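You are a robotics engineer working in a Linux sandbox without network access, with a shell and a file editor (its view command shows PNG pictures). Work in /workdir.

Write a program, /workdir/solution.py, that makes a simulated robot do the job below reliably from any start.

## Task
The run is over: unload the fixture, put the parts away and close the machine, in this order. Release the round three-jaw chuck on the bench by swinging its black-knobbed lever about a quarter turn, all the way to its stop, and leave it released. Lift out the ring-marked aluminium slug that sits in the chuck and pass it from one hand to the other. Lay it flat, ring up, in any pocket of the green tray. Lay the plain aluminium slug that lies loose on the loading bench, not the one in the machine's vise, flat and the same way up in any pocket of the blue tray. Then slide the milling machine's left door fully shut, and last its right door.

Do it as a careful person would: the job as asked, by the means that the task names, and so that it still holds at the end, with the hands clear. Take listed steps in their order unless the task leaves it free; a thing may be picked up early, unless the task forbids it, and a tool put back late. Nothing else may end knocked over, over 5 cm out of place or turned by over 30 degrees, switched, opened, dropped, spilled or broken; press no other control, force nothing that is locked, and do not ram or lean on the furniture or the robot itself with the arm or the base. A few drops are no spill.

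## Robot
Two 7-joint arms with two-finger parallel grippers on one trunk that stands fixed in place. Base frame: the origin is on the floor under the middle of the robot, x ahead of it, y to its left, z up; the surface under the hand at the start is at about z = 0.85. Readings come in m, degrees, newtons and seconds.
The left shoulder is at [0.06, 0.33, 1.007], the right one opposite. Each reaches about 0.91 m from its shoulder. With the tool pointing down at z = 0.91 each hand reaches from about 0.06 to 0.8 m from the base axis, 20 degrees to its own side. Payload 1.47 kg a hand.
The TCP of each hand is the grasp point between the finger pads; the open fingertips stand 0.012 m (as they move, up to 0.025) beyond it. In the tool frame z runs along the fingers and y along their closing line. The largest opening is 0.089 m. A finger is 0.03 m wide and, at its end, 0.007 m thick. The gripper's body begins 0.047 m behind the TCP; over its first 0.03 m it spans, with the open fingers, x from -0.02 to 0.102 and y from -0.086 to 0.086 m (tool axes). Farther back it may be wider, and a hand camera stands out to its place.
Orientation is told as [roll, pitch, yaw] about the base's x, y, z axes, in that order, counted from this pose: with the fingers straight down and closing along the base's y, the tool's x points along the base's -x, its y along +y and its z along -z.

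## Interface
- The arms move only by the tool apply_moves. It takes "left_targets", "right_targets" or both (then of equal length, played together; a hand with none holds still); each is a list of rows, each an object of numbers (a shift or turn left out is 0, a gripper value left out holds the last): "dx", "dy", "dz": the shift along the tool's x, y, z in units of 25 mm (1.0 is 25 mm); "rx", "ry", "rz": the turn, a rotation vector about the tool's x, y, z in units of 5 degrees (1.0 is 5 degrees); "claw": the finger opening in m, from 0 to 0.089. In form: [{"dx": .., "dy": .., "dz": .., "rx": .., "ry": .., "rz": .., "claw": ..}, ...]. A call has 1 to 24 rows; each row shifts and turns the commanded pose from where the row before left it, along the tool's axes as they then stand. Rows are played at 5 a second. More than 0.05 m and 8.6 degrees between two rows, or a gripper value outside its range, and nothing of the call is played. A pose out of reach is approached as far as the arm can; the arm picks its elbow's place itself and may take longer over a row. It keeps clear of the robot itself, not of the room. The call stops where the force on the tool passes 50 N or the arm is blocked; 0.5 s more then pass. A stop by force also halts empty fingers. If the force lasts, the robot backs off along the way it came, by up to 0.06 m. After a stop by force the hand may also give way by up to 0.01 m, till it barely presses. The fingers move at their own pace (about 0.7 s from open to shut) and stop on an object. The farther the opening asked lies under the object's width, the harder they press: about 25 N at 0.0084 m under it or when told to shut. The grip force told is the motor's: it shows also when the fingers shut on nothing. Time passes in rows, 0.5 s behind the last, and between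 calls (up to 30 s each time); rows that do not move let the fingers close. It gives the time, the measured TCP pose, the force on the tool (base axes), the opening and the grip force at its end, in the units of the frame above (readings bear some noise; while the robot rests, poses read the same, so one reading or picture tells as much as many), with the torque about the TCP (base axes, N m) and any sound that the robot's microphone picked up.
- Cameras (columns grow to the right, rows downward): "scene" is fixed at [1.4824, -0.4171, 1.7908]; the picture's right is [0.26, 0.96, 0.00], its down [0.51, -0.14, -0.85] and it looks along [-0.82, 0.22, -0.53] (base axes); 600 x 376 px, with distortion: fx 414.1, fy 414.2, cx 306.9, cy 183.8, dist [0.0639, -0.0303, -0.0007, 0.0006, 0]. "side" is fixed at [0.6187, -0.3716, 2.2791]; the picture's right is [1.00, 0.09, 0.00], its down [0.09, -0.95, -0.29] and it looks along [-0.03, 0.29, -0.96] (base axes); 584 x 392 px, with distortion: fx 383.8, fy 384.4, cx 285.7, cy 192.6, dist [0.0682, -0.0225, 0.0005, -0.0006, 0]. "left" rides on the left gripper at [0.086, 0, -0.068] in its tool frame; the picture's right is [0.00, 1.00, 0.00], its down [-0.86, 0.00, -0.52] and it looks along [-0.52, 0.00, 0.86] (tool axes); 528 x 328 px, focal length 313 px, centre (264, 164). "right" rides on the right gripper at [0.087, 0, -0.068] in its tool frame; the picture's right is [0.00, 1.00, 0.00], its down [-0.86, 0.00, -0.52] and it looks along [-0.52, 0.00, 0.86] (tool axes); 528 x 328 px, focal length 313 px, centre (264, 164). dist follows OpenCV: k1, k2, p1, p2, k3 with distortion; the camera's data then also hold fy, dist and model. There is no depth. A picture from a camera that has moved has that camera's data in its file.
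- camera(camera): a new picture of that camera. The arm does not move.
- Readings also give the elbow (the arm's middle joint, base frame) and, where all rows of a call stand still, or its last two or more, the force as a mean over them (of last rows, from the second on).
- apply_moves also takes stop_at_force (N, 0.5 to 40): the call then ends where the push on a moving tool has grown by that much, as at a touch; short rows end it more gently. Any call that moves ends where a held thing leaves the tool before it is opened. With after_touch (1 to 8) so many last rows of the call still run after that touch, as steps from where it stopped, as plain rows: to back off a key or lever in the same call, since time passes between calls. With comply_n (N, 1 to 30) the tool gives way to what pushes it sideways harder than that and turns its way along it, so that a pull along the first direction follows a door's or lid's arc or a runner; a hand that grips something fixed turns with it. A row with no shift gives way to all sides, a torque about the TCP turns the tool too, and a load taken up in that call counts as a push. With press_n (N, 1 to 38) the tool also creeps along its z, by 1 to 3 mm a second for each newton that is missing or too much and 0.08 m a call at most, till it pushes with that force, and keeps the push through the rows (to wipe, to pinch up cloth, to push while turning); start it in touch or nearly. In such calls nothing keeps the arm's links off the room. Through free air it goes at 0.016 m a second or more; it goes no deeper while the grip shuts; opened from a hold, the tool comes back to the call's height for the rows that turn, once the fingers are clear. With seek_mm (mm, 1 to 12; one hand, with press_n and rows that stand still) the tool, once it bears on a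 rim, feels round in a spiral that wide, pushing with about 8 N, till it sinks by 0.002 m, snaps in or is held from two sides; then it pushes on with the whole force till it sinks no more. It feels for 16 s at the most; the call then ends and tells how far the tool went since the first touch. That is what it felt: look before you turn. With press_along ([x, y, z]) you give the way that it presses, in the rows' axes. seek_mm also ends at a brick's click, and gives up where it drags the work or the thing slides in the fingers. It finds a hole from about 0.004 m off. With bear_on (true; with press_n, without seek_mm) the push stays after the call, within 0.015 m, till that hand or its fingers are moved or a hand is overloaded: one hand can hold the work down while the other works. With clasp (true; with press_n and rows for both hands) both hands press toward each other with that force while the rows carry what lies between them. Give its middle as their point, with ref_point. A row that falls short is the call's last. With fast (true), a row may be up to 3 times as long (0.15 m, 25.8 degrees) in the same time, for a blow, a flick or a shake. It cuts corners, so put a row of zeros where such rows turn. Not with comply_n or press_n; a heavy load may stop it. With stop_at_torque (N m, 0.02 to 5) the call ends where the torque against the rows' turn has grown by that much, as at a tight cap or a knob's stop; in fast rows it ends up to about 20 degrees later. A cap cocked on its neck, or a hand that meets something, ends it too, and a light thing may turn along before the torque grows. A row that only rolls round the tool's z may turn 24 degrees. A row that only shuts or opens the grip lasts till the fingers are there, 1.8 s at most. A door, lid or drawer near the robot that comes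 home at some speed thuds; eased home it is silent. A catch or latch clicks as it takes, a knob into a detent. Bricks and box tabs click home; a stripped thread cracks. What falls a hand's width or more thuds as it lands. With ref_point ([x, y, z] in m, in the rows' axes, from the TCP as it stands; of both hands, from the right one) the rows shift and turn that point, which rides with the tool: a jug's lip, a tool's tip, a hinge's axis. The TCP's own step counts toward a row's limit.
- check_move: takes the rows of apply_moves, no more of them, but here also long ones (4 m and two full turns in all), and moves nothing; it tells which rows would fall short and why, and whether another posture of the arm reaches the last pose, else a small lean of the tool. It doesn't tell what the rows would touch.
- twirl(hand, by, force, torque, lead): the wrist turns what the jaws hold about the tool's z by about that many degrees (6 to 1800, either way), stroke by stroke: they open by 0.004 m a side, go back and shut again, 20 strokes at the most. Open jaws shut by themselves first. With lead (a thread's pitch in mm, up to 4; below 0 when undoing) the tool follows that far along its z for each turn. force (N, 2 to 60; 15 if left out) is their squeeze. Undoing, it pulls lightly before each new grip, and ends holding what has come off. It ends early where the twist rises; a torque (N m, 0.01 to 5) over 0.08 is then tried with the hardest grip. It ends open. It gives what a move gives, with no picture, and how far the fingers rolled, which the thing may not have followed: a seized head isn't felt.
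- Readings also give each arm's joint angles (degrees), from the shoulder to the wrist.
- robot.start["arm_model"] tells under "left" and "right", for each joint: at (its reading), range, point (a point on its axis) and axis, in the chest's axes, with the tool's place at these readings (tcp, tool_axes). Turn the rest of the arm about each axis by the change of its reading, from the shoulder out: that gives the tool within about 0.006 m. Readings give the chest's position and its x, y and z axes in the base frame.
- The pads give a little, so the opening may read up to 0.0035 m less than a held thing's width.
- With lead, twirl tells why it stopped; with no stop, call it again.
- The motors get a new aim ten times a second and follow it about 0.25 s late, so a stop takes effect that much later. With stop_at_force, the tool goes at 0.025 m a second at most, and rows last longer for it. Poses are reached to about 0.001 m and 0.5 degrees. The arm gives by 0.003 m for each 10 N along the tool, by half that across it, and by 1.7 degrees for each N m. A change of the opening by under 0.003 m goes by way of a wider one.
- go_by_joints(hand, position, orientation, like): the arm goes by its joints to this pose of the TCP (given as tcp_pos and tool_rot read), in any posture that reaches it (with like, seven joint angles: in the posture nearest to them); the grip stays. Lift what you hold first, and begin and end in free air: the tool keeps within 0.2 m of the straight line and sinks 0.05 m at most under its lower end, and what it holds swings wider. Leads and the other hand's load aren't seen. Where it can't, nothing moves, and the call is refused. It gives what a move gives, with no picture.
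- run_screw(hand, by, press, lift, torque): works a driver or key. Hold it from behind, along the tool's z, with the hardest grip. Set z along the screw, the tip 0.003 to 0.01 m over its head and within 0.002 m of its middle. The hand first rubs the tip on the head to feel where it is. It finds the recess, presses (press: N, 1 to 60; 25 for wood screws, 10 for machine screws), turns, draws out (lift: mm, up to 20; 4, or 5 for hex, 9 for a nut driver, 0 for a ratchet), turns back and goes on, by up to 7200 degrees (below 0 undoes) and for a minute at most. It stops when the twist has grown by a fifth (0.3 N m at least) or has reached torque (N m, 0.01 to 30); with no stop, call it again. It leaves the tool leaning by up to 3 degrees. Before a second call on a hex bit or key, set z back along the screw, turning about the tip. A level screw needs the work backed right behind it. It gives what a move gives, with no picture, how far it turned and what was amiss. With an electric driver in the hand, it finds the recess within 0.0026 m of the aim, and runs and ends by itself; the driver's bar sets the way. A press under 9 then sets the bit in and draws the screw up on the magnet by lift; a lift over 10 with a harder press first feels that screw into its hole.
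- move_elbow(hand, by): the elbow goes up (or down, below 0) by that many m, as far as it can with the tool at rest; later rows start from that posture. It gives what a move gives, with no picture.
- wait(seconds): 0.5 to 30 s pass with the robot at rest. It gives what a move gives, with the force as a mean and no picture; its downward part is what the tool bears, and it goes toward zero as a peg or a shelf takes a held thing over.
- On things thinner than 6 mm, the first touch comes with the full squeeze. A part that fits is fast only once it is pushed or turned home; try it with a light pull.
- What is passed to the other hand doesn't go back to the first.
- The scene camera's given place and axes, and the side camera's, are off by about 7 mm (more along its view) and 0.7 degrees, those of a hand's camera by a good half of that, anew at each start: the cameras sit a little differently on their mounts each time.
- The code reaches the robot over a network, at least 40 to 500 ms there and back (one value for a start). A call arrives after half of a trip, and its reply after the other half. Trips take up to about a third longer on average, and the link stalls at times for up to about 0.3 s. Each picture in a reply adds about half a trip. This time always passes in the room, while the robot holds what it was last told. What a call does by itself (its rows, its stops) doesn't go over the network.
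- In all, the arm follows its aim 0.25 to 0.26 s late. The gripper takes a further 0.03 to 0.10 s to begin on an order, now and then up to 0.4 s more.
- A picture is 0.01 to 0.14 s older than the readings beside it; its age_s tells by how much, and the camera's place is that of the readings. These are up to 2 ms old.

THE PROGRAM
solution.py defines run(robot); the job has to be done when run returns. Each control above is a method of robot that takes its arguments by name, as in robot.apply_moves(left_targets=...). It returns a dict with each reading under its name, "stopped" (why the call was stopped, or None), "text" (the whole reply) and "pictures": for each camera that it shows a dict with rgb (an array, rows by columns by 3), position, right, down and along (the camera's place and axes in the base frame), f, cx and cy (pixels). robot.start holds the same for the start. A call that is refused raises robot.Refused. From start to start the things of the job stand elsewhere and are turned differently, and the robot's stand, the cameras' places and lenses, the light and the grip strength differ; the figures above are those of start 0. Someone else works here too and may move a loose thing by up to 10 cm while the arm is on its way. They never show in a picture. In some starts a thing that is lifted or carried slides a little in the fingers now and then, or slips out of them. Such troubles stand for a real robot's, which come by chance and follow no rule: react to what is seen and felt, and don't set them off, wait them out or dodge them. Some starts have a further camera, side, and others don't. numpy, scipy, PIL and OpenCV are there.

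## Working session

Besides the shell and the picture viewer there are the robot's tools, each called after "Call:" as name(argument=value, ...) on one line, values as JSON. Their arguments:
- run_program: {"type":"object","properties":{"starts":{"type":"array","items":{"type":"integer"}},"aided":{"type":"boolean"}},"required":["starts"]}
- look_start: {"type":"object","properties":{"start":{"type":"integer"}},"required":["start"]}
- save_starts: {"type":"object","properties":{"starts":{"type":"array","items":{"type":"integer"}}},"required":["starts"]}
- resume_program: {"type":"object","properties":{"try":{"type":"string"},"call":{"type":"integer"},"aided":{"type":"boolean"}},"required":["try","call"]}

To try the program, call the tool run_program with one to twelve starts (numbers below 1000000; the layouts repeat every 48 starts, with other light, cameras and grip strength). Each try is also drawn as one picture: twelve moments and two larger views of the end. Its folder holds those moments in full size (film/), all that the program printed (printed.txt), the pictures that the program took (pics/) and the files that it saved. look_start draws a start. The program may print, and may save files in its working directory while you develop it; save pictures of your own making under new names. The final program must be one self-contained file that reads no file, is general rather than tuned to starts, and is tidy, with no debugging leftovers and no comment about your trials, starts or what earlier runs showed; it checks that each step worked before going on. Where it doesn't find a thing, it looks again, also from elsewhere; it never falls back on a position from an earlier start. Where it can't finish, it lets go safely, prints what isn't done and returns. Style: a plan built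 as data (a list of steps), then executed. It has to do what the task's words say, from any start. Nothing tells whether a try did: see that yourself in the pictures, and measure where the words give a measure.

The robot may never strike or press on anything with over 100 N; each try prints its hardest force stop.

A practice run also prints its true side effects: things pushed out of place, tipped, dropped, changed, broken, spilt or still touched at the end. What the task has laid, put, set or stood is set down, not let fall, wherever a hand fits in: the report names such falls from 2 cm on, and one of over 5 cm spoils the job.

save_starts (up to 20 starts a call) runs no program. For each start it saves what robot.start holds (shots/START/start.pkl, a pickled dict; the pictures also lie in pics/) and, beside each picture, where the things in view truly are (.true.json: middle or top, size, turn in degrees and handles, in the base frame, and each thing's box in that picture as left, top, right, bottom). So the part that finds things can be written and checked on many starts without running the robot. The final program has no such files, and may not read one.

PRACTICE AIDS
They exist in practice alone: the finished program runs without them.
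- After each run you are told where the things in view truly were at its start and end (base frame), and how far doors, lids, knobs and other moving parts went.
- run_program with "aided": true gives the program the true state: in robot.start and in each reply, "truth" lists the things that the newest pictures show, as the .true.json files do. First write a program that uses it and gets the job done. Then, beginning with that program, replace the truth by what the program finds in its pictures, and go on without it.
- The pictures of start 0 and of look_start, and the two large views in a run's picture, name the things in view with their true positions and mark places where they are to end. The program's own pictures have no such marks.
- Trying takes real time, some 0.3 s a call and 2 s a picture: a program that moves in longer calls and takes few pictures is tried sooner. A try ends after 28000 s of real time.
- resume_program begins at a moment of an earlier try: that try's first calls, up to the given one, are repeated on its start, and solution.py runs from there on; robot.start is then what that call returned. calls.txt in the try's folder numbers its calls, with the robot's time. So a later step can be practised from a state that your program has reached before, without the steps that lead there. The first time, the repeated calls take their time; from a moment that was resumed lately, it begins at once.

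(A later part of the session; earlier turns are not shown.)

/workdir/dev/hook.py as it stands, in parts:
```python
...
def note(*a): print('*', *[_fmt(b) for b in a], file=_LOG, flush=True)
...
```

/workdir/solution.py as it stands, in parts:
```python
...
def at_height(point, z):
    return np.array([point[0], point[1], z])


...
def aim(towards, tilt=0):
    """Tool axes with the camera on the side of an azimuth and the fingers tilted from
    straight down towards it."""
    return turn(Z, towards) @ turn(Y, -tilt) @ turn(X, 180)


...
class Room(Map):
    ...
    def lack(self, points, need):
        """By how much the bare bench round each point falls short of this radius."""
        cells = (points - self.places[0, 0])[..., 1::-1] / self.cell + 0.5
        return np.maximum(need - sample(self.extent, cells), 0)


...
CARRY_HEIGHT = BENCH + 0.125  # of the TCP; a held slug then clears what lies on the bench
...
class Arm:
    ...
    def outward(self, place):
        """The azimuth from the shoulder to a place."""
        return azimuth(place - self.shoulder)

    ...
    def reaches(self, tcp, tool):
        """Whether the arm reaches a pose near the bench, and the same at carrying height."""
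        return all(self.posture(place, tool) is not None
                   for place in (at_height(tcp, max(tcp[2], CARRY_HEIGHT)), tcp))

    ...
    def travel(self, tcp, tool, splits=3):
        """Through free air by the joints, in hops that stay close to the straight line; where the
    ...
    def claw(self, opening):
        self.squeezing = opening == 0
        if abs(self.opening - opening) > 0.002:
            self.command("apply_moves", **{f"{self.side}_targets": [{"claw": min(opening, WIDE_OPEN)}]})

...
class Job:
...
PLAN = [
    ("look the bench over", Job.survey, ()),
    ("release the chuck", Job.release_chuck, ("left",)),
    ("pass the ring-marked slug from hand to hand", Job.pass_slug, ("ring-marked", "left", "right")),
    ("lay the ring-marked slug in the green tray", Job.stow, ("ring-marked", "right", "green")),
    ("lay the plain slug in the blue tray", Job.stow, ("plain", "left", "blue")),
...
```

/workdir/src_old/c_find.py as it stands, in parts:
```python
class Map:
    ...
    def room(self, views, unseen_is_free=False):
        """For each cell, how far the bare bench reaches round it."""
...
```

Call:
run_program(starts=[37,44,19,20,21,23,24,25], aided=true)

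```text
start 37: the program ran to its end; ended at 391 s after 205 calls; force stops 0; side effects: none; picture: runs/016_start37/film.png
truly, at the start (base frame, m): chuck lever middle [0.539, 0.351, 0.896], turned to 90.3 degrees (shut 0.0, open 100.0); ring-marked aluminium slug middle [0.64, 0.41, 0.918], turned -90.0 degrees; done tray top [0.321, -0.295, 0.855], turned 19.0 degrees; round aluminium slug middle [0.469, 0.373, 0.865], turned 163.0 degrees; raw tray top [0.345, -0.024, 0.855], turned 176.0 degrees; left sliding door middle [0.969, 0.591, 1.372], slid to 0.353 (shut 0.0, open 0.353); right sliding door middle [0.969, -0.526, 1.372], slid to 0.353 (shut 0.0, open 0.353)
truly, at the end (base frame, m): chuck lever middle [0.582, 0.511, 0.896], turned to -0.0 degrees (shut 0.0, open 100.0); ring-marked aluminium slug middle [0.378, -0.235, 0.87], turned -87.0 degrees; done tray top [0.321, -0.295, 0.855], turned 19.0 degrees; round aluminium slug middle [0.422, 0.007, 0.87], turned 115.0 degrees; raw tray top [0.345, -0.024, 0.855], turned 176.0 degrees; left sliding door middle [0.969, 0.238, 1.372], slid to 0.0 (shut 0.0, open 0.353); right sliding door middle [0.969, -0.173, 1.372], slid to -0.0 (shut 0.0, open 0.353); green parts tray middle [0.321, -0.295, 0.859], turned 19.0 degrees; right chuck jaw middle [0.614, 0.365, 0.911], slid to -0.0 (shut 0.0, open 0.01); ink pad middle [0.525, -0.31, 0.856], turned -93.0 degrees; inspection stamp middle [0.525, -0.2, 0.885], turned -85.0 degrees; left chuck jaw middle [0.614, 0.455, 0.911], slid to -0.0 (shut 0.0, open 0.01); oilstone middle [0.555, 0.2, 0.862], turned -15.0 degrees; chip brush middle [0.61, -0.28, 0.858], turned 88.0 degrees
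truly, parts that move: chuck lever turns from 0 (shut) to 100 (open) degrees: 90.3 at the start, -0 to 90.3 on the way, -0 at the end; left sliding door slides from 0 (shut) to 353 (open) mm: 353 at the start, -0 to 353 on the way, 0 at the end; right sliding door slides from 0 (shut) to 353 (open) mm: 353 at the start, -0 to 353 on the way, -0 at the end; right chuck jaw slides from 0 (shut) to 10 (open) mm: 7.9 at the start, -0 to 7.9 on the way, -0 at the end; left chuck jaw slides from 0 (shut) to 10 (open) mm: 7.9 at the start, -0 to 7.9 on the way, -0 at the end; rear chuck jaw slides from 0 (shut) to 10 (open) mm: 7.9 at the start, -0 to 7.9 on the way, -0 at the end; gauge plunger knob slides from 0 (shut) to 15 (open) mm: -0 at the start, -0 to -0 on the way, -0 at the end; air valve lever turns from 0 (shut) to 90 (open) degrees: 90 at the start, 90 to 90 on the way, 90 at the end
Trying again: the right hand did not get hold of the ring-marked slug.
The job is done.

start 44: the program ran to its end; ended at 372 s after 193 calls; force stops 0; side effects: none; picture: runs/016_start44/film.png
truly, at the start (base frame, m): chuck lever middle [0.539, 0.251, 0.896], turned to 90.3 degrees (shut 0.0, open 100.0); ring-marked aluminium slug middle [0.64, 0.31, 0.918], turned -90.0 degrees; done tray top [0.312, -0.4, 0.855], turned -112.0 degrees; round aluminium slug middle [0.437, 0.326, 0.865], turned 149.0 degrees; raw tray top [0.396, -0.128, 0.855], turned -88.0 degrees; left sliding door middle [0.969, 0.491, 1.372], slid to 0.353 (shut 0.0, open 0.353); right sliding door middle [0.969, -0.627, 1.372], slid to 0.353 (shut 0.0, open 0.353)
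truly, at the end (base frame, m): chuck lever middle [0.582, 0.411, 0.896], turned to -0.0 degrees (shut 0.0, open 100.0); ring-marked aluminium slug middle [0.374, -0.347, 0.87], turned -110.0 degrees; done tray top [0.312, -0.4, 0.855], turned -112.0 degrees; round aluminium slug middle [0.433, -0.053, 0.87], turned 105.0 degrees; raw tray top [0.396, -0.128, 0.855], turned -88.0 degrees; left sliding door middle [0.969, 0.138, 1.372], slid to -0.0 (shut 0.0, open 0.353); right sliding door middle [0.969, -0.274, 1.372], slid to 0.0 (shut 0.0, open 0.353); green parts tray middle [0.312, -0.4, 0.859], turned -112.0 degrees; inspection stamp middle [0.525, -0.3, 0.885], turned -85.0 degrees; left chuck jaw middle [0.614, 0.355, 0.911], slid to -0.0 (shut 0.0, open 0.01); right chuck jaw middle [0.614, 0.265, 0.911], slid to -0.0 (shut 0.0, open 0.01); ink pad middle [0.525, -0.41, 0.856], turned -93.0 degrees; blue parts tray middle [0.396, -0.128, 0.859], turned -88.0 degrees; chip brush middle [0.61, -0.38, 0.858], turned 88.0 degrees; rear chuck jaw middle [0.692, 0.31, 0.911], slid to -0.0 (shut 0.0, open 0.01)
truly, parts that move: chuck lever turns from 0 (shut) to 100 (open) degrees: 90.3 at the start, -0 to 90.3 on the way, -0 at the end; left sliding door slides from 0 (shut) to 353 (open) mm: 353 at the start, -0 to 353 on the way, -0 at the end; right sliding door slides from 0 (shut) to 353 (open) mm: 353 at the start, -0 to 353 on the way, 0 at the end; left chuck jaw slides from 0 (shut) to 10 (open) mm: 7.9 at the start, -0 to 7.9 on the way, -0 at the end; right chuck jaw slides from 0 (shut) to 10 (open) mm: 7.9 at the start, -0 to 7.9 on the way, -0 at the end; rear chuck jaw slides from 0 (shut) to 10 (open) mm: 7.9 at the start, -0 to 7.9 on the way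, -0 at the end; gauge plunger knob slides from 0 (shut) to 15 (open) mm: -0 at the start, -0 to -0 on the way, -0 at the end; air valve lever turns from 0 (shut) to 90 (open) degrees: 90 at the start, 90 to 90 on the way, 90 at the end
The job is done.

start 19: the program ran to its end; ended at 341 s after 187 calls; force stops 0; side effects: none; picture: runs/016_start19/film.png
truly, at the start (base frame, m): chuck lever middle [0.539, 0.301, 0.896], turned to 90.3 degrees (shut 0.0, open 100.0); ring-marked aluminium slug middle [0.64, 0.36, 0.918], turned -90.0 degrees; done tray top [0.368, -0.233, 0.855], turned 86.0 degrees; round aluminium slug middle [0.417, 0.461, 0.865], turned -98.0 degrees; raw tray top [0.325, 0.012, 0.855], turned 2.0 degrees; left sliding door middle [0.969, 0.541, 1.372], slid to 0.353 (shut 0.0, open 0.353); right sliding door middle [0.969, -0.577, 1.372], slid to 0.353 (shut 0.0, open 0.353)
truly, at the end (base frame, m): chuck lever middle [0.582, 0.461, 0.896], turned to -0.0 degrees (shut 0.0, open 100.0); ring-marked aluminium slug middle [0.412, -0.158, 0.87], turned -68.0 degrees; done tray top [0.368, -0.233, 0.855], turned 86.0 degrees; round aluminium slug middle [0.398, 0.054, 0.87], turned -158.0 degrees; raw tray top [0.325, 0.012, 0.855], turned 2.0 degrees; left sliding door middle [0.969, 0.188, 1.372], slid to -0.0 (shut 0.0, open 0.353); right sliding door middle [0.969, -0.224, 1.372], slid to 0.0 (shut 0.0, open 0.353); green parts tray middle [0.368, -0.233, 0.859], turned 86.0 degrees; inspection stamp middle [0.525, -0.25, 0.885], turned -85.0 degrees; right chuck jaw middle [0.614, 0.315, 0.911], slid to -0.0 (shut 0.0, open 0.01); ink pad middle [0.525, -0.36, 0.856], turned -93.0 degrees;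 left chuck jaw middle [0.614, 0.405, 0.911], slid to -0.0 (shut 0.0, open 0.01); chip brush middle [0.61, -0.33, 0.858], turned 88.0 degrees; oilstone middle [0.555, 0.15, 0.862], turned -15.0 degrees; rear chuck jaw middle [0.692, 0.36, 0.911], slid to -0.0 (shut 0.0, open 0.01)
truly, parts that move: chuck lever turns from 0 (shut) to 100 (open) degrees: 90.3 at the start, -0 to 90.3 on the way, -0 at the end; left sliding door slides from 0 (shut) to 353 (open) mm: 353 at the start, -0 to 353 on the way, -0 at the end; right sliding door slides from 0 (shut) to 353 (open) mm: 353 at the start, -0 to 353 on the way, 0 at the end; right chuck jaw slides from 0 (shut) to 10 (open) mm: 7.9 at the start, -0 to 7.9 on the way, -0 at the end; left chuck jaw slides from 0 (shut) to 10 (open) mm: 7.9 at the start, -0 to 7.9 on the way, -0 at the end; rear chuck jaw slides from 0 (shut) to 10 (open) mm: 7.9 at the start, -0 to 7.9 on the way, -0 at the end; gauge plunger knob slides from 0 (shut) to 15 (open) mm: -0 at the start, -0 to -0 on the way, -0 at the end; air valve lever turns from 0 (shut) to 90 (open) degrees: 90 at the start, 90 to 90 on the way, 90 at the end
The job is done.

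start 20: the program ran to its end; ended at 364 s after 185 calls; force stops 0; side effects: none; picture: runs/016_start20/film.png
truly, at the start (base frame, m): chuck lever middle [0.539, 0.301, 0.896], turned to 90.3 degrees (shut 0.0, open 100.0); ring-marked aluminium slug middle [0.64, 0.36, 0.918], turned -90.0 degrees; done tray top [0.343, -0.236, 0.855], turned 34.0 degrees; round aluminium slug middle [0.469, 0.32, 0.865], turned 38.0 degrees; raw tray top [0.354, 0.055, 0.855], turned -19.0 degrees; left sliding door middle [0.969, 0.541, 1.372], slid to 0.353 (shut 0.0, open 0.353); right sliding door middle [0.969, -0.577, 1.372], slid to 0.353 (shut 0.0, open 0.353)
truly, at the end (base frame, m): chuck lever middle [0.582, 0.461, 0.896], turned to -0.0 degrees (shut 0.0, open 100.0); ring-marked aluminium slug middle [0.424, -0.226, 0.87], turned -75.0 degrees; done tray top [0.343, -0.236, 0.855], turned 34.0 degrees; round aluminium slug middle [0.366, 0.09, 0.87], turned 2.0 degrees; raw tray top [0.354, 0.055, 0.855], turned -19.0 degrees; left sliding door middle [0.969, 0.188, 1.372], slid to 0.0 (shut 0.0, open 0.353); right sliding door middle [0.969, -0.224, 1.372], slid to 0.0 (shut 0.0, open 0.353); green parts tray middle [0.343, -0.236, 0.859], turned 34.0 degrees; inspection stamp middle [0.525, -0.25, 0.885], turned -85.0 degrees; right chuck jaw middle [0.614, 0.315, 0.911], slid to -0.0 (shut 0.0, open 0.01); ink pad middle [0.525, -0.36, 0.856], turned -93.0 degrees; left chuck jaw middle [0.614, 0.405, 0.911], slid to -0.0 (shut 0.0, open 0.01); chip brush middle [0.61, -0.33, 0.858], turned 88.0 degrees; oilstone middle [0.555, 0.15, 0.862], turned -15.0 degrees; rear chuck jaw middle [0.692, 0.36, 0.911], slid to -0.0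 (shut 0.0, open 0.01)
truly, parts that move: chuck lever turns from 0 (shut) to 100 (open) degrees: 90.3 at the start, -0 to 90.3 on the way, -0 at the end; left sliding door slides from 0 (shut) to 353 (open) mm: 353 at the start, -0 to 353 on the way, 0 at the end; right sliding door slides from 0 (shut) to 353 (open) mm: 353 at the start, -0 to 353 on the way, 0 at the end; right chuck jaw slides from 0 (shut) to 10 (open) mm: 7.9 at the start, -0 to 7.9 on the way, -0 at the end; left chuck jaw slides from 0 (shut) to 10 (open) mm: 7.9 at the start, -0 to 7.9 on the way, -0 at the end; rear chuck jaw slides from 0 (shut) to 10 (open) mm: 7.9 at the start, -0 to 7.9 on the way, -0 at the end; gauge plunger knob slides from 0 (shut) to 15 (open) mm: -0 at the start, -0 to -0 on the way, -0 at the end; air valve lever turns from 0 (shut) to 90 (open) degrees: 90 at the start, 90 to 90 on the way, 90 at the end
The job is done.

start 21: the program ran to its end; ended at 335 s after 189 calls; force stops 0; side effects: none; picture: runs/016_start21/film.png
truly, at the start (base frame, m): chuck lever middle [0.539, 0.301, 0.896], turned to 90.3 degrees (shut 0.0, open 100.0); ring-marked aluminium slug middle [0.64, 0.36, 0.918], turned -90.0 degrees; done tray top [0.368, -0.291, 0.855], turned -86.0 degrees; round aluminium slug middle [0.338, 0.448, 0.865], turned 78.0 degrees; raw tray top [0.342, 0.003, 0.855], turned 168.0 degrees; left sliding door middle [0.969, 0.541, 1.372], slid to 0.353 (shut 0.0, open 0.353); right sliding door middle [0.969, -0.577, 1.372], slid to 0.353 (shut 0.0, open 0.353)
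truly, at the end (base frame, m): chuck lever middle [0.582, 0.461, 0.896], turned to -0.0 degrees (shut 0.0, open 100.0); ring-marked aluminium slug middle [0.401, -0.214, 0.87], turned -78.0 degrees; done tray top [0.368, -0.291, 0.855], turned -86.0 degrees; round aluminium slug middle [0.278, 0.055, 0.87], turned 4.0 degrees; raw tray top [0.342, 0.003, 0.855], turned 168.0 degrees; left sliding door middle [0.969, 0.188, 1.372], slid to -0.0 (shut 0.0, open 0.353); right sliding door middle [0.969, -0.224, 1.372], slid to 0.0 (shut 0.0, open 0.353); green parts tray middle [0.368, -0.291, 0.859], turned -86.0 degrees; inspection stamp middle [0.525, -0.25, 0.885], turned -85.0 degrees; right chuck jaw middle [0.614, 0.315, 0.911], slid to -0.0 (shut 0.0, open 0.01); ink pad middle [0.525, -0.36, 0.856], turned -93.0 degrees; left chuck jaw middle [0.614, 0.405, 0.911], slid to -0.0 (shut 0.0, open 0.01); chip brush middle [0.61, -0.33, 0.858], turned 88.0 degrees; oilstone middle [0.555, 0.15, 0.862], turned -15.0 degrees; rear chuck jaw middle [0.692, 0.36, 0.911], slid to -0.0 (shut 0.0, open 0.01)
truly, parts that move: chuck lever turns from 0 (shut) to 100 (open) degrees: 90.3 at the start, -0 to 90.3 on the way, -0 at the end; left sliding door slides from 0 (shut) to 353 (open) mm: 353 at the start, -0 to 353 on the way, -0 at the end; right sliding door slides from 0 (shut) to 353 (open) mm: 353 at the start, -0 to 353 on the way, 0 at the end; right chuck jaw slides from 0 (shut) to 10 (open) mm: 7.9 at the start, -0 to 7.9 on the way, -0 at the end; left chuck jaw slides from 0 (shut) to 10 (open) mm: 7.9 at the start, -0 to 7.9 on the way, -0 at the end; rear chuck jaw slides from 0 (shut) to 10 (open) mm: 7.9 at the start, -0 to 7.9 on the way, -0 at the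 end; gauge plunger knob slides from 0 (shut) to 15 (open) mm: -0 at the start, -0 to -0 on the way, -0 at the end; tool drawer slides from 0 (shut) to 380 (open) mm: 0 at the start, 0 to 0 on the way, 0 at the end
The job is done.

start 23: the program ran to its end; ended at 328 s after 185 calls; force stops 0; side effects: none; picture: runs/016_start23/film.png
truly, at the start (base frame, m): chuck lever middle [0.539, 0.301, 0.896], turned to 90.3 degrees (shut 0.0, open 100.0); ring-marked aluminium slug middle [0.64, 0.36, 0.918], turned -90.0 degrees; done tray top [0.349, -0.292, 0.855], turned 55.0 degrees; round aluminium slug middle [0.41, 0.395, 0.865], turned 89.0 degrees; raw tray top [0.33, 0.128, 0.855], turned 129.0 degrees; left sliding door middle [0.969, 0.541, 1.372], slid to 0.353 (shut 0.0, open 0.353); right sliding door middle [0.969, -0.577, 1.372], slid to 0.353 (shut 0.0, open 0.353)
truly, at the end (base frame, m): chuck lever middle [0.582, 0.461, 0.896], turned to -0.0 degrees (shut 0.0, open 100.0); ring-marked aluminium slug middle [0.425, -0.252, 0.87], turned -94.0 degrees; done tray top [0.349, -0.292, 0.855], turned 55.0 degrees; round aluminium slug middle [0.312, 0.209, 0.87], turned 53.0 degrees; raw tray top [0.33, 0.128, 0.855], turned 129.0 degrees; left sliding door middle [0.969, 0.188, 1.372], slid to 0.0 (shut 0.0, open 0.353); right sliding door middle [0.969, -0.224, 1.372], slid to -0.0 (shut 0.0, open 0.353); green parts tray middle [0.349, -0.292, 0.859], turned 55.0 degrees; inspection stamp middle [0.525, -0.25, 0.885], turned -85.0 degrees; right chuck jaw middle [0.614, 0.315, 0.911], slid to -0.0 (shut 0.0, open 0.01); ink pad middle [0.525, -0.36, 0.856], turned -93.0 degrees; left chuck jaw middle [0.614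, 0.405, 0.911], slid to -0.0 (shut 0.0, open 0.01); blue parts tray middle [0.33, 0.128, 0.859], turned 129.0 degrees; chip brush middle [0.61, -0.33, 0.858], turned 88.0 degrees; oilstone middle [0.555, 0.15, 0.862], turned -15.0 degrees; rear chuck jaw middle [0.692, 0.36, 0.911], slid to -0.0 (shut 0.0, open 0.01)
truly, parts that move: chuck lever turns from 0 (shut) to 100 (open) degrees: 90.3 at the start, -0 to 90.3 on the way, -0 at the end; left sliding door slides from 0 (shut) to 353 (open) mm: 353 at the start, -0 to 353 on the way, 0 at the end; right sliding door slides from 0 (shut) to 353 (open) mm: 353 at the start, -0 to 353 on the way, -0 at the end; right chuck jaw slides from 0 (shut) to 10 (open) mm: 7.9 at the start, -0 to 7.9 on the way, -0 at the end; left chuck jaw slides from 0 (shut) to 10 (open) mm: 7.9 at the start, -0 to 7.9 on the way, -0 at the end; rear chuck jaw slides from 0 (shut) to 10 (open) mm: 7.9 at the start, -0 to 7.9 on the way, -0 at the end; gauge plunger knob slides from 0 (shut) to 15 (open) mm: -0 at the start, -0 to -0 on the way, -0 at the end; air valve lever turns from 0 (shut) to 90 (open) degrees: 90 at the start, 90 to 90 on the way, 90 at the end
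The job is done.

start 24: the program ran to its end; ended at 361 s after 188 calls; force stops 0; side effects: none; picture: runs/016_start24/film.png
truly, at the start (base frame, m): chuck lever middle [0.539, 0.301, 0.896], turned to 90.3 degrees (shut 0.0, open 100.0); ring-marked aluminium slug middle [0.64, 0.36, 0.918], turned -90.0 degrees; done tray top [0.336, -0.177, 0.855], turned -163.0 degrees; round aluminium slug middle [0.503, 0.488, 0.865], turned 147.0 degrees; raw tray top [0.444, 0.28, 0.855], turned -172.0 degrees; left sliding door middle [0.969, 0.541, 1.372], slid to 0.353 (shut 0.0, open 0.353); right sliding door middle [0.969, -0.577, 1.372], slid to 0.353 (shut 0.0, open 0.353)
truly, at the end (base frame, m): chuck lever middle [0.582, 0.461, 0.896], turned to -0.0 degrees (shut 0.0, open 100.0); ring-marked aluminium slug middle [0.395, -0.12, 0.87], turned -75.0 degrees; done tray top [0.336, -0.177, 0.855], turned -163.0 degrees; round aluminium slug middle [0.512, 0.328, 0.87], turned 127.0 degrees; raw tray top [0.444, 0.28, 0.855], turned -172.0 degrees; left sliding door middle [0.969, 0.188, 1.372], slid to -0.0 (shut 0.0, open 0.353); right sliding door middle [0.969, -0.224, 1.372], slid to -0.0 (shut 0.0, open 0.353); blue parts tray middle [0.444, 0.28, 0.859], turned -172.0 degrees; inspection stamp middle [0.525, -0.25, 0.885], turned -85.0 degrees; right chuck jaw middle [0.614, 0.315, 0.911], slid to -0.0 (shut 0.0, open 0.01); ink pad middle [0.525, -0.36, 0.856], turned -93.0 degrees; left chuck jaw middle [0.614, 0.405, 0.911], slid to -0.0 (shut 0.0, open 0.01); green parts tray middle [0.336, -0.177, 0.859], turned -163.0 degrees; chip brush middle [0.61, -0.33, 0.858], turned 88.0 degrees; oilstone middle [0.555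, 0.15, 0.862], turned -15.0 degrees; rear chuck jaw middle [0.692, 0.36, 0.911], slid to -0.0 (shut 0.0, open 0.01)
truly, parts that move: chuck lever turns from 0 (shut) to 100 (open) degrees: 90.3 at the start, -0 to 90.3 on the way, -0 at the end; left sliding door slides from 0 (shut) to 353 (open) mm: 353 at the start, -0 to 353 on the way, -0 at the end; right sliding door slides from 0 (shut) to 353 (open) mm: 353 at the start, -0 to 353 on the way, -0 at the end; right chuck jaw slides from 0 (shut) to 10 (open) mm: 7.9 at the start, -0 to 7.9 on the way, -0 at the end; left chuck jaw slides from 0 (shut) to 10 (open) mm: 7.9 at the start, -0 to 7.9 on the way, -0 at the end; rear chuck jaw slides from 0 (shut) to 10 (open) mm: 7.9 at the start, -0 to 7.9 on the way, -0 at the end; gauge plunger knob slides from 0 (shut) to 15 (open) mm: -0 at the start, -0 to -0 on the way, -0 at the end; air valve lever turns from 0 (shut) to 90 (open) degrees: 90 at the start, 90 to 90 on the way, 90 at the end
The job is done.

start 25: the program ran to its end; ended at 366 s after 188 calls; force stops 0; side effects: none; picture: runs/016_start25/film.png
truly, at the start (base frame, m): chuck lever middle [0.539, 0.301, 0.896], turned to 90.3 degrees (shut 0.0, open 100.0); ring-marked aluminium slug middle [0.64, 0.36, 0.918], turned -90.0 degrees; done tray top [0.341, -0.224, 0.855], turned -64.0 degrees; round aluminium slug middle [0.548, 0.25, 0.865], turned 168.0 degrees; raw tray top [0.344, 0.194, 0.855], turned -178.0 degrees; left sliding door middle [0.969, 0.541, 1.372], slid to 0.353 (shut 0.0, open 0.353); right sliding door middle [0.969, -0.576, 1.372], slid to 0.353 (shut 0.0, open 0.353)
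truly, at the end (base frame, m): chuck lever middle [0.582, 0.461, 0.896], turned to -0.0 degrees (shut 0.0, open 100.0); ring-marked aluminium slug middle [0.376, -0.203, 0.87], turned -84.0 degrees; done tray top [0.341, -0.224, 0.855], turned -64.0 degrees; round aluminium slug middle [0.418, 0.235, 0.87], turned 127.0 degrees; raw tray top [0.344, 0.194, 0.855], turned -178.0 degrees; left sliding door middle [0.969, 0.188, 1.372], slid to 0.0 (shut 0.0, open 0.353); right sliding door middle [0.969, -0.223, 1.372], slid to -0.0 (shut 0.0, open 0.353); green parts tray middle [0.341, -0.224, 0.859], turned -64.0 degrees; inspection stamp middle [0.525, -0.25, 0.885], turned -85.0 degrees; blue parts tray middle [0.344, 0.194, 0.859], turned -178.0 degrees; right chuck jaw middle [0.614, 0.315, 0.911], slid to -0.0 (shut 0.0, open 0.01); ink pad middle [0.525, -0.36, 0.856], turned -93.0 degrees; left chuck jaw middle [0.614, 0.405, 0.911], slid to -0.0 (shut 0.0, open 0.01); chip brush middle [0.61, -0.33, 0.858], turned 88.0 degrees; oilstone middle [0.555, 0.15, 0.862], turned -15.0 degrees; rear chuck jaw middle [0.692, 0.36, 0.911], slid to -0.0 (shut 0.0, open 0.01)
truly, parts that move: chuck lever turns from 0 (shut) to 100 (open) degrees: 90.3 at the start, -0 to 90.3 on the way, -0 at the end; left sliding door slides from 0 (shut) to 353 (open) mm: 353 at the start, -0 to 353 on the way, 0 at the end; right sliding door slides from 0 (shut) to 353 (open) mm: 353 at the start, -0 to 353 on the way, -0 at the end; right chuck jaw slides from 0 (shut) to 10 (open) mm: 7.9 at the start, -0 to 7.9 on the way, -0 at the end; left chuck jaw slides from 0 (shut) to 10 (open) mm: 7.9 at the start, -0 to 7.9 on the way, -0 at the end; rear chuck jaw slides from 0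 (shut) to 10 (open) mm: 7.9 at the start, -0 to 7.9 on the way, -0 at the end; gauge plunger knob slides from 0 (shut) to 15 (open) mm: -0 at the start, -0 to -0 on the way, -0 at the end; tool drawer slides from 0 (shut) to 380 (open) mm: 0 at the start, 0 to 0 on the way, 0 at the end
The job is done.
```

```bash
cd /workdir && cat > dev/inject.py <<'EOF'

# ===== injected drops (development only) =====
del PLAN[5:]
ATTEMPTS = 14
_take = Job.take
_LEFT = {}
def _take_and_drop(self, arm, part):
    _take(self, arm, part)
    if 'rng' not in _STATE: _STATE['rng'] = np.random.default_rng(int(1e4 * _KNOWN['round aluminium slug']['centre'][0]) + SEED)
    rng = _STATE['rng']; key = (arm.side, part.name)
    _LEFT.setdefault(key, DROPS)
    if _LEFT[key] == 0: return
    _LEFT[key] -= 1
    if key == ('left', 'ring-marked slug'): a, b = self.chuck.middle, np.array([[0.42, 0.05, 0], [0.68, -0.05, 0]][rng.integers(2)])
    elif key[0] == 'right': a, b = np.array([0.67, -0.08, 0]), self.trays['green'].middle
    else: a, b = _STATE.setdefault('p0', part.place.copy()), self.trays['blue'].middle
    for _ in range(300):
        p = at_height(a + rng.random() * (b - a) + rng.normal(0, 0.012, 3), CARRY_HEIGHT)
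        if self.room.lack(p[None], 0.022)[0] > 0 and arm.reaches(p, aim(arm.outward(p))): break
    arm.travel(p, aim(arm.outward(p)))
    note('INJECTED DROP', p)
    arm.claw(0.075); arm.squeezing = True
Job.take = _take_and_drop
EOF
cat > build_inj.sh <<'EOF'
#!/bin/sh
cd /workdir; (cat src/*.py dev/hook.py; echo "SEED, DROPS = ${1:-0}, ${2:-3}"; cat dev/${3:-inject}.py) > solution.py; python -m py_compile solution.py
EOF
chmod +x build_inj.sh; ./build_inj.sh 0 3
```

```text
(no output)
```

Call:
run_program(starts=[26,27,28,38], aided=true)

```text
start 26: the program ran to its end; ended at 540 s after 275 calls; force stops 0; side effects: stamp tipped; stamp was pushed out of place; marked doesn't lie flat; picture: runs/017_start26/film.png
truly, at the start (base frame, m): chuck lever middle [0.539, 0.301, 0.896], turned to 90.3 degrees (shut 0.0, open 100.0); ring-marked aluminium slug middle [0.64, 0.36, 0.918], turned -90.0 degrees; done tray top [0.378, -0.275, 0.855], turned -95.0 degrees; round aluminium slug middle [0.272, 0.512, 0.865], turned 41.0 degrees; raw tray top [0.29, 0.082, 0.855], turned -97.0 degrees; left sliding door middle [0.969, 0.541, 1.372], slid to 0.353 (shut 0.0, open 0.353); right sliding door middle [0.969, -0.577, 1.372], slid to 0.353 (shut 0.0, open 0.353)
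truly, at the end (base frame, m): chuck lever middle [0.582, 0.461, 0.896], turned to -0.0 degrees (shut 0.0, open 100.0); ring-marked aluminium slug middle [0.427, -0.115, 0.879], turned -40.0 degrees; done tray top [0.377, -0.275, 0.855], turned -94.0 degrees; round aluminium slug middle [0.272, 0.512, 0.865], turned 41.0 degrees; raw tray top [0.29, 0.082, 0.855], turned -97.0 degrees; left sliding door middle [0.969, 0.541, 1.372], slid to 0.353 (shut 0.0, open 0.353); right sliding door middle [0.969, -0.577, 1.372], slid to 0.353 (shut 0.0, open 0.353); green parts tray middle [0.377, -0.275, 0.859], turned -94.0 degrees; right chuck jaw middle [0.614, 0.315, 0.911], slid to -0.0 (shut 0.0, open 0.01); ink pad middle [0.525, -0.36, 0.856], turned -93.0 degrees; left chuck jaw middle [0.614, 0.405, 0.911], slid to -0.0 (shut 0.0, open 0.01); inspection stamp middle [0.6, -0.23, 0.871], turned -72.0 degrees; chip brush middle [0.609, -0.33, 0.858], turned 81.0 degrees; oilstone middle [0.555, 0.15, 0.862], turned -15.0 degrees; rear chuck jaw middle [0.692, 0.36, 0.911], slid to -0.0 (shut 0.0, open 0.01)
truly, parts that move: chuck lever turns from 0 (shut) to 100 (open) degrees: 90.3 at the start, -0 to 90.3 on the way, -0 at the end; left sliding door slides from 0 (shut) to 353 (open) mm: 353 at the start, 353 to 353 on the way, 353 at the end; right sliding door slides from 0 (shut) to 353 (open) mm: 353 at the start, 353 to 353 on the way, 353 at the end; right chuck jaw slides from 0 (shut) to 10 (open) mm: 7.9 at the start, -0 to 7.9 on the way, -0 at the end; left chuck jaw slides from 0 (shut) to 10 (open) mm: 7.9 at the start, -0 to 7.9 on the way, -0 at the end; rear chuck jaw slides from 0 (shut) to 10 (open) mm: 7.9 at the start, -0 to 7.9 on the way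, -0 at the end; gauge plunger knob slides from 0 (shut) to 15 (open) mm: -0 at the start, -0 to -0 on the way, -0 at the end; cycle start button slides from 0 (shut) to 4 (open) mm: -0 at the start, -0 to -0 on the way, -0 at the end
Trying again: the ring-marked slug left the left hand.
Trying again: the ring-marked slug left the left hand.
Trying again: the left hand was stopped on its way.
Trying again: the ring-marked slug left the left hand.
Trying again: the ring-marked slug cannot be made out in the left hand.
Trying again: the right hand did not get hold of the ring-marked slug.
Trying again: the ring-marked slug left the right hand.
Trying again: the ring-marked slug left the right hand.
Trying again: the right hand was stopped on its way.
Trying again: the ring-marked slug cannot be made out in the right hand.
Stopped: the ring-marked slug is nowhere to be seen. Not done: lay the ring-marked slug in the green tray; lay the plain slug in the blue tray.

start 27: the program ran to its end; ended at 119 s after 64 calls; force stops 0; side effects: marked was dropped, not set down; ring-marked aluminium slug was let fall 9 cm into its place; picture: runs/017_start27/film.png
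truly, at the start (base frame, m): chuck lever middle [0.539, 0.301, 0.896], turned to 90.3 degrees (shut 0.0, open 100.0); ring-marked aluminium slug middle [0.64, 0.36, 0.918], turned -90.0 degrees; done tray top [0.354, -0.29, 0.855], turned 6.0 degrees; round aluminium slug middle [0.436, 0.124, 0.865], turned -71.0 degrees; raw tray top [0.285, 0.122, 0.855], turned -88.0 degrees; left sliding door middle [0.969, 0.541, 1.372], slid to 0.353 (shut 0.0, open 0.353); right sliding door middle [0.969, -0.577, 1.372], slid to 0.353 (shut 0.0, open 0.353)
truly, at the end (base frame, m): chuck lever middle [0.582, 0.461, 0.896], turned to -0.0 degrees (shut 0.0, open 100.0); ring-marked aluminium slug middle [0.502, 0.2, 0.865], turned 22.0 degrees; done tray top [0.354, -0.29, 0.855], turned 6.0 degrees; round aluminium slug middle [0.436, 0.124, 0.865], turned -71.0 degrees; raw tray top [0.285, 0.122, 0.855], turned -88.0 degrees; left sliding door middle [0.969, 0.541, 1.372], slid to 0.353 (shut 0.0, open 0.353); right sliding door middle [0.969, -0.577, 1.372], slid to 0.353 (shut 0.0, open 0.353); green parts tray middle [0.354, -0.29, 0.859], turned 6.0 degrees; inspection stamp middle [0.525, -0.25, 0.885], turned -85.0 degrees; right chuck jaw middle [0.614, 0.315, 0.911], slid to -0.0 (shut 0.0, open 0.01); ink pad middle [0.525, -0.36, 0.856], turned -93.0 degrees; left chuck jaw middle [0.614, 0.405, 0.911], slid to -0.0 (shut 0.0, open 0.01); blue parts tray middle [0.285, 0.122, 0.859], turned -88.0 degrees; chip brush middle [0.61, -0.33, 0.858], turned 88.0 degrees; rear chuck jaw middle [0.692, 0.36, 0.911], slid to -0.0 (shut 0.0, open 0.01); oilstone middle [0.557, 0.145, 0.862], turned -9.0 degrees
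truly, parts that move: chuck lever turns from 0 (shut) to 100 (open) degrees: 90.3 at the start, -0 to 90.3 on the way, -0 at the end; left sliding door slides from 0 (shut) to 353 (open) mm: 353 at the start, 353 to 353 on the way, 353 at the end; right sliding door slides from 0 (shut) to 353 (open) mm: 353 at the start, 353 to 353 on the way, 353 at the end; right chuck jaw slides from 0 (shut) to 10 (open) mm: 7.9 at the start, -0 to 7.9 on the way, -0 at the end; left chuck jaw slides from 0 (shut) to 10 (open) mm: 7.9 at the start, -0 to 7.9 on the way, -0 at the end; rear chuck jaw slides from 0 (shut) to 10 (open) mm: 7.9 at the start, -0 to 7.9 on the way, -0 at the end; gauge plunger knob slides from 0 (shut) to 15 (open) mm: -0 at the start, -0 to -0 on the way, -0 at the end; clamp drawer slides from 0 (shut) to 380 (open) mm: 0 at the start, 0 to 0 on the way, 0 at the end
Trying again: the ring-marked slug left the left hand.
Stopped: the ring-marked slug is nowhere to be seen. Not done: pass the ring-marked slug from hand to hand; lay the ring-marked slug in the green tray; lay the plain slug in the blue tray.

start 28: the program ran to its end; ended at 293 s after 145 calls; force stops 0; side effects: marked was dropped, not set down; marked doesn't lie flat; ring-marked aluminium slug was let fall 5 cm into its place; picture: runs/017_start28/film.png
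truly, at the start (base frame, m): chuck lever middle [0.539, 0.301, 0.896], turned to 90.3 degrees (shut 0.0, open 100.0); ring-marked aluminium slug middle [0.64, 0.36, 0.918], turned -90.0 degrees; done tray top [0.298, -0.397, 0.855], turned -79.0 degrees; round aluminium slug middle [0.312, 0.444, 0.865], turned 42.0 degrees; raw tray top [0.379, -0.033, 0.855], turned 97.0 degrees; left sliding door middle [0.969, 0.541, 1.372], slid to 0.353 (shut 0.0, open 0.353); right sliding door middle [0.969, -0.577, 1.372], slid to 0.353 (shut 0.0, open 0.353)
truly, at the end (base frame, m): chuck lever middle [0.582, 0.461, 0.896], turned to 0.0 degrees (shut 0.0, open 100.0); ring-marked aluminium slug middle [0.568, 0.235, 0.879], turned 162.0 degrees; done tray top [0.298, -0.397, 0.855], turned -79.0 degrees; round aluminium slug middle [0.312, 0.444, 0.865], turned 42.0 degrees; raw tray top [0.379, -0.033, 0.855], turned 97.0 degrees; left sliding door middle [0.969, 0.541, 1.372], slid to 0.353 (shut 0.0, open 0.353); right sliding door middle [0.969, -0.577, 1.372], slid to 0.353 (shut 0.0, open 0.353); green parts tray middle [0.298, -0.397, 0.859], turned -79.0 degrees; inspection stamp middle [0.525, -0.25, 0.885], turned -85.0 degrees; right chuck jaw middle [0.614, 0.315, 0.911], slid to 0.0 (shut 0.0, open 0.01); ink pad middle [0.525, -0.36, 0.856], turned -93.0 degrees; left chuck jaw middle [0.614, 0.405, 0.911], slid to 0.0 (shut 0.0, open 0.01); chip brush middle [0.61, -0.33, 0.858], turned 88.0 degrees; rear chuck jaw middle [0.692, 0.36, 0.911], slid to 0.0 (shut 0.0, open 0.01); oilstone middle [0.55, 0.138, 0.862], turned -28.0 degrees
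truly, parts that move: chuck lever turns from 0 (shut) to 100 (open) degrees: 90.3 at the start, -0 to 90.3 on the way, 0 at the end; left sliding door slides from 0 (shut) to 353 (open) mm: 353 at the start, 353 to 353 on the way, 353 at the end; right sliding door slides from 0 (shut) to 353 (open) mm: 353 at the start, 353 to 353 on the way, 353 at the end; right chuck jaw slides from 0 (shut) to 10 (open) mm: 7.9 at the start, -0 to 7.9 on the way, 0 at the end; left chuck jaw slides from 0 (shut) to 10 (open) mm: 7.9 at the start, -0 to 7.9 on the way, 0 at the end; rear chuck jaw slides from 0 (shut) to 10 (open) mm: 7.9 at the start, -0 to 7.9 on the way, 0 at the end; gauge plunger knob slides from 0 (shut) to 15 (open) mm: -0 at the start, -0 to -0 on the way, -0 at the end; air valve lever turns from 0 (shut) to 90 (open) degrees: 90 at the start, 90 to 90 on the way, 90 at the end
Trying again: the ring-marked slug left the left hand.
Trying again: the left hand was stopped on its way.
Trying again: the left hand was stopped on its way.
Trying again: the ring-marked slug has to be set down and gripped anew.
Trying again: the ring-marked slug is no longer where it was seen.
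Trying again: the ring-marked slug is no longer where it was seen.
Stopped: the ring-marked slug is nowhere to be seen. Not done: pass the ring-marked slug from hand to hand; lay the ring-marked slug in the green tray; lay the plain slug in the blue tray.

start 38: the program ran to its end; ended at 202 s after 118 calls; force stops 0; side effects: marked doesn't lie flat; picture: runs/017_start38/film.png
truly, at the start (base frame, m): chuck lever middle [0.539, 0.401, 0.896], turned to 90.3 degrees (shut 0.0, open 100.0); ring-marked aluminium slug middle [0.64, 0.46, 0.918], turned -90.0 degrees; done tray top [0.34, -0.216, 0.855], turned 103.0 degrees; round aluminium slug middle [0.385, 0.535, 0.865], turned 9.0 degrees; raw tray top [0.355, 0.06, 0.855], turned -7.0 degrees; left sliding door middle [0.969, 0.641, 1.372], slid to 0.353 (shut 0.0, open 0.353); right sliding door middle [0.969, -0.476, 1.372], slid to 0.353 (shut 0.0, open 0.353); green parts tray middle [0.34, -0.216, 0.859], turned 103.0 degrees; ink pad middle [0.525, -0.26, 0.856], turned -93.0 degrees; inspection stamp middle [0.525, -0.15, 0.885], turned -85.0 degrees
truly, at the end (base frame, m): chuck lever middle [0.582, 0.561, 0.896], turned to -0.0 degrees (shut 0.0, open 100.0); ring-marked aluminium slug middle [0.61, 0.314, 0.879], turned 12.0 degrees; done tray top [0.34, -0.216, 0.855], turned 103.0 degrees; round aluminium slug middle [0.385, 0.535, 0.865], turned 9.0 degrees; raw tray top [0.355, 0.06, 0.855], turned -7.0 degrees; left sliding door middle [0.969, 0.641, 1.372], slid to 0.353 (shut 0.0, open 0.353); right sliding door middle [0.969, -0.476, 1.372], slid to 0.353 (shut 0.0, open 0.353); green parts tray middle [0.34, -0.216, 0.859], turned 103.0 degrees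; right chuck jaw middle [0.614, 0.415, 0.911], slid to -0.0 (shut 0.0, open 0.01); ink pad middle [0.525, -0.26, 0.856], turned -93.0 degrees; oilstone middle [0.553, 0.245, 0.862], turned -12.0 degrees; inspection stamp middle [0.525, -0.15, 0.885], turned -85.0 degrees; left chuck jaw middle [0.614, 0.505, 0.911], slid to -0.0 (shut 0.0, open 0.01); chip brush middle [0.61, -0.23, 0.858], turned 88.0 degrees
truly, parts that move: chuck lever turns from 0 (shut) to 100 (open) degrees: 90.3 at the start, -0 to 90.3 on the way, -0 at the end; left sliding door slides from 0 (shut) to 353 (open) mm: 353 at the start, 353 to 353 on the way, 353 at the end; right sliding door slides from 0 (shut) to 353 (open) mm: 353 at the start, 353 to 353 on the way, 353 at the end; right chuck jaw slides from 0 (shut) to 10 (open) mm: 7.9 at the start, -0 to 7.9 on the way, -0 at the end; left chuck jaw slides from 0 (shut) to 10 (open) mm: 7.9 at the start, -0 to 7.9 on the way, -0 at the end; rear chuck jaw slides from 0 (shut) to 10 (open) mm: 7.9 at the start, -0 to 7.9 on the way, -0 at the end; gauge plunger knob slides from 0 (shut) to 15 (open) mm: -0 at the start, -0 to -0 on the way, -0 at the end; tool drawer slides from 0 (shut) to 380 (open) mm: 0 at the start, 0 to 0 on the way, 0 at the end
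Trying again: the ring-marked slug left the left hand.
Trying again: the ring-marked slug has to be set down and gripped anew.
Trying again: the ring-marked slug has to be set down and gripped anew.
Stopped: the ring-marked slug is nowhere to be seen. Not done: pass the ring-marked slug from hand to hand; lay the ring-marked slug in the green tray; lay the plain slug in the blue tray.
```

```bash
cd /workdir && cat > inj.sh <<'EOF'
#!/bin/sh
sed -n '/INJECTED/,$p' runs/$1/log.txt | grep -E '^\*|PRINT| pic |stopped' | grep -vE 'tray|^\* (ring|cpu)' | sed -e 's/stopped in row/SIR/; s/the force on the tool changed.*/TOUCH/; s/travel</t</g; s/<genexpr><//g; s/ring- /R/; s/ round .*//; s/, / /g; s/  */ /g; s/ q \[[^]]*\]//; s/ring-marked slug/R/; s/^[0-9]* pic/pic/; s/\[0\. 0\. 1\.\]/Z/; s/PRINT Trying again/!!/' | cut -c1-${W:-120} | awk '/^pic/{k=$3$4$5$7; if(k==last){printf "(%s) ",$2; next}; last=k} {print}'
EOF
chmod +x inj.sh; ./inj.sh 017_start27; echo; ./inj.sh 017_start38; echo; ./inj.sh 017_start28
```

```text
* INJECTED DROP [0.599 0.3323 0.975 ]
!!: the R left the left hand.
pic 11 R[0.502 0.2 0.865] tilt 180
(12) * search R ([0.6595 0.3253 0.8812] Z 0.502)
(13) * search R ([0.6632 0.3205 0.8653] Z 0.574)
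(14) * search R ([0.7316 0.1699 0.9102] [-0.0977 0.0416 0.9943] 0.676)
(15) * search again R ([0.7552 0.1753 0.9189] [-0.4497 -0.0384 0.8923] 0.650)
(16) * search R ([0.4794 0.2348 0.8911] [-0.3119 0.4336 0.8454] 0.321)
(17) * search R ([0.2939 0.0145 0.9129] Z 0.392)
(18) * search R ([ 0.5696 -0.0987 0.9217] Z 0.487)
(19) * search R ([ 0.5245 -0.0876 0.8787] Z 0.433)

* INJECTED DROP [0.5332 0.2955 0.975 ]
!!: the R left the left hand.
pic 11 R[0.553 0.393 0.865] tilt 180
(12) * search R ([0.5533 0.391 0.8736] Z 1.442)
(13) * search again R ([0.5534 0.3978 0.8789] [-0.0187 -0.3301 0.9438] 1.287)
(14) * located R ([0.5535 0.3936 0.8667] Z 1.524)
(15) * grip [0.5489 0.3877 0.8796] 45.608 120.000 0.007
pic 16 R[0.553 0.394 0.96] tilt 180
* held [0.5555 0.3963 0.9557] offset [-0.0108 0. 0.0195] 100.520 0.812
!!: the R has to be set down and gripped anew.
* set down [0.6022 0.3459 0.8887] -35.000
61 lower<set_down<clear_h l t 110.2 [0.6026 0.3447 0.9125] F [-1.7 -1.5 -0.5] w 0.0581 SIR 20 (left hand): TOUCH
pic 17 R[0.552 0.303 0.865] tilt 180
(18) * search R ([0.5562 0.3064 0.8781] [-0.1195 -0.1219 0.9853] 1.313)
(19) * located R ([0.5539 0.3032 0.8673] Z 1.522)
(20) * grip [0.5524 0.3105 0.8796] -75.830 120.000 0.007
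pic 21 R[0.554 0.301 0.958] tilt 180
* held [0.5547 0.2966 0.9514] offset [-0.0132 0. 0.0227] 101.480 0.802
!!: the R has to be set down and gripped anew.
* set down [0.6148 0.2967 0.89 ] -35.000
88 lower<set_down<clear_h l t 156.0 [0.6146 0.2969 0.8868] F [-0.3 -0.9 0.1] w 0.0577 SIR 4 (left hand): TOUCH
pic 22 R[0.61 0.314 0.879] tilt 90
(23) * search R ([0.7355 0.2761 0.8833] [-0.1506 0.1788 0.9723] 0.717)
(24) * search again R ([0.7631 0.2775 0.9148] [-0.3266 -0.0748 0.9422] 0.542)
(25) * search R ([0.7229 0.3035 0.9166] [-0.1907 0.3348 0.9228] 0.760)
(26) * search again R ([0.768 0.2714 0.8737] [-0.1575 0.3131 0.9366] 0.615)
(27) * search R ([0.573 0.0498 0.922 ] [0.114 0.213 0.9704] 0.492)
(28) * search R ([0.5175 0.2707 0.864 ] Z 0.216)
(29) * search R ([0.2949 0.0068 0.9238] Z 0.331)
(30) * search R ([ 0.6168 -0.2022 0.864 ] Z 0.441)
(31) * search R ([ 0.2649 -0.095 0.8645] Z 0.441)

* INJECTED DROP [0.6258 0.2975 0.975 ]
!!: the R left the left hand.
pic 11 R[0.606 0.156 0.865] tilt 180
(12) * search R ([0.6062 0.1588 0.8711] Z 1.901)
(13) * search again R ([0.6091 0.1544 0.8778] [-0.2508 0.1008 0.9628] 1.427)
(14) * located R ([0.6065 0.1549 0.8671] Z 1.773)
(15) * grip [0.6043 0.162 0.8796] -55.609 120.000 0.017
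53 go<take<_take_and_drop l t 113.4 [0.6044 0.1627 0.8941] F [0.0 0.2 -0.1] w 0.0884 SIR 4 (left hand): TOUCH
!!: the left hand was stopped on its way.
(16) (17) * search R ([0.6063 0.1555 0.8729] Z 1.335)
(18) * located R ([0.6062 0.155 0.8671] Z 1.760)
(19) * grip [0.602 0.1583 0.8811] -20.184 130.000 0.011
67 go<take<_take_and_drop l t 142.5 [0.6018 0.1587 0.8943] F [-0.1 0.9 1.3] w 0.0884 SIR 4 (left hand): TOUCH
!!: the left hand was stopped on its way.
(20) (21) * search R ([0.6092 0.1538 0.8768] [-0.243 0.0915 0.9657] 1.409)
(22) * located R ([0.6063 0.1549 0.8669] Z 1.798)
(23) * grip [0.6083 0.1609 0.8805] -90.638 125.000 0.010
pic 24 R[0.609 0.154 0.956] tilt 178
* held [0.608 0.1517 0.9508] offset [-0.0153 0. 0.022 ] 107.000 0.734
!!: the R has to be set down and gripped anew.
* set down [0.5623 0.216 0.8882] -35.000
92 lower<set_down<clear_h l t 194.5 [0.5624 0.2168 0.886 ] F [0.6 0.2 -0.1] w 0.0578 SIR 4 (left hand): TOUCH
pic 25 R[0.568 0.235 0.879] tilt 90
(26) * search R ([0.6023 0.3702 0.8745] [ 0.1631 -0.339 0.9265] 0.634)
(27) * search R ([ 0.5737 -0.0188 0.9277] Z 0.531)
(28) * search R ([0.6096 0.3616 0.9087] [-0.5108 0.233 0.8275] 0.755)
(29) * located R ([0.5934 0.3577 0.8695] Z 0.522)
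!!: the R is no longer where it was seen.
(30) (31) * search R ([0.7256 0.2097 0.9166] Z 0.852)
(32) * search again R ([0.7545 0.1804 0.9178] [-0.4838 0.088 0.8707] 0.695)
(33) * located R ([0.7485 0.1833 0.9019] [ 0.1186 -0.1375 0.9834] 0.517)
!!: the R is no longer where it was seen.
(34) (35) * search R ([0.7511 0.1745 0.9151] [0.2685 0.0919 0.9589] 0.595)
(36) * search R ([0.6646 0.3413 0.8721] [-0.2065 -0.2174 0.954 ] 0.616)
(37) * search R ([0.5703 0.2413 0.8844] Z 0.545)
(38) * search R ([ 0.5718 -0.1384 0.9298] Z 0.446)
(39) * search R ([0.5769 0.2341 0.8643] Z 0.415)
(40) * search R ([0.5521 0.2483 0.8644] Z 0.252)
(41) * search R ([ 0.5243 -0.0904 0.8841] Z 0.433)
```

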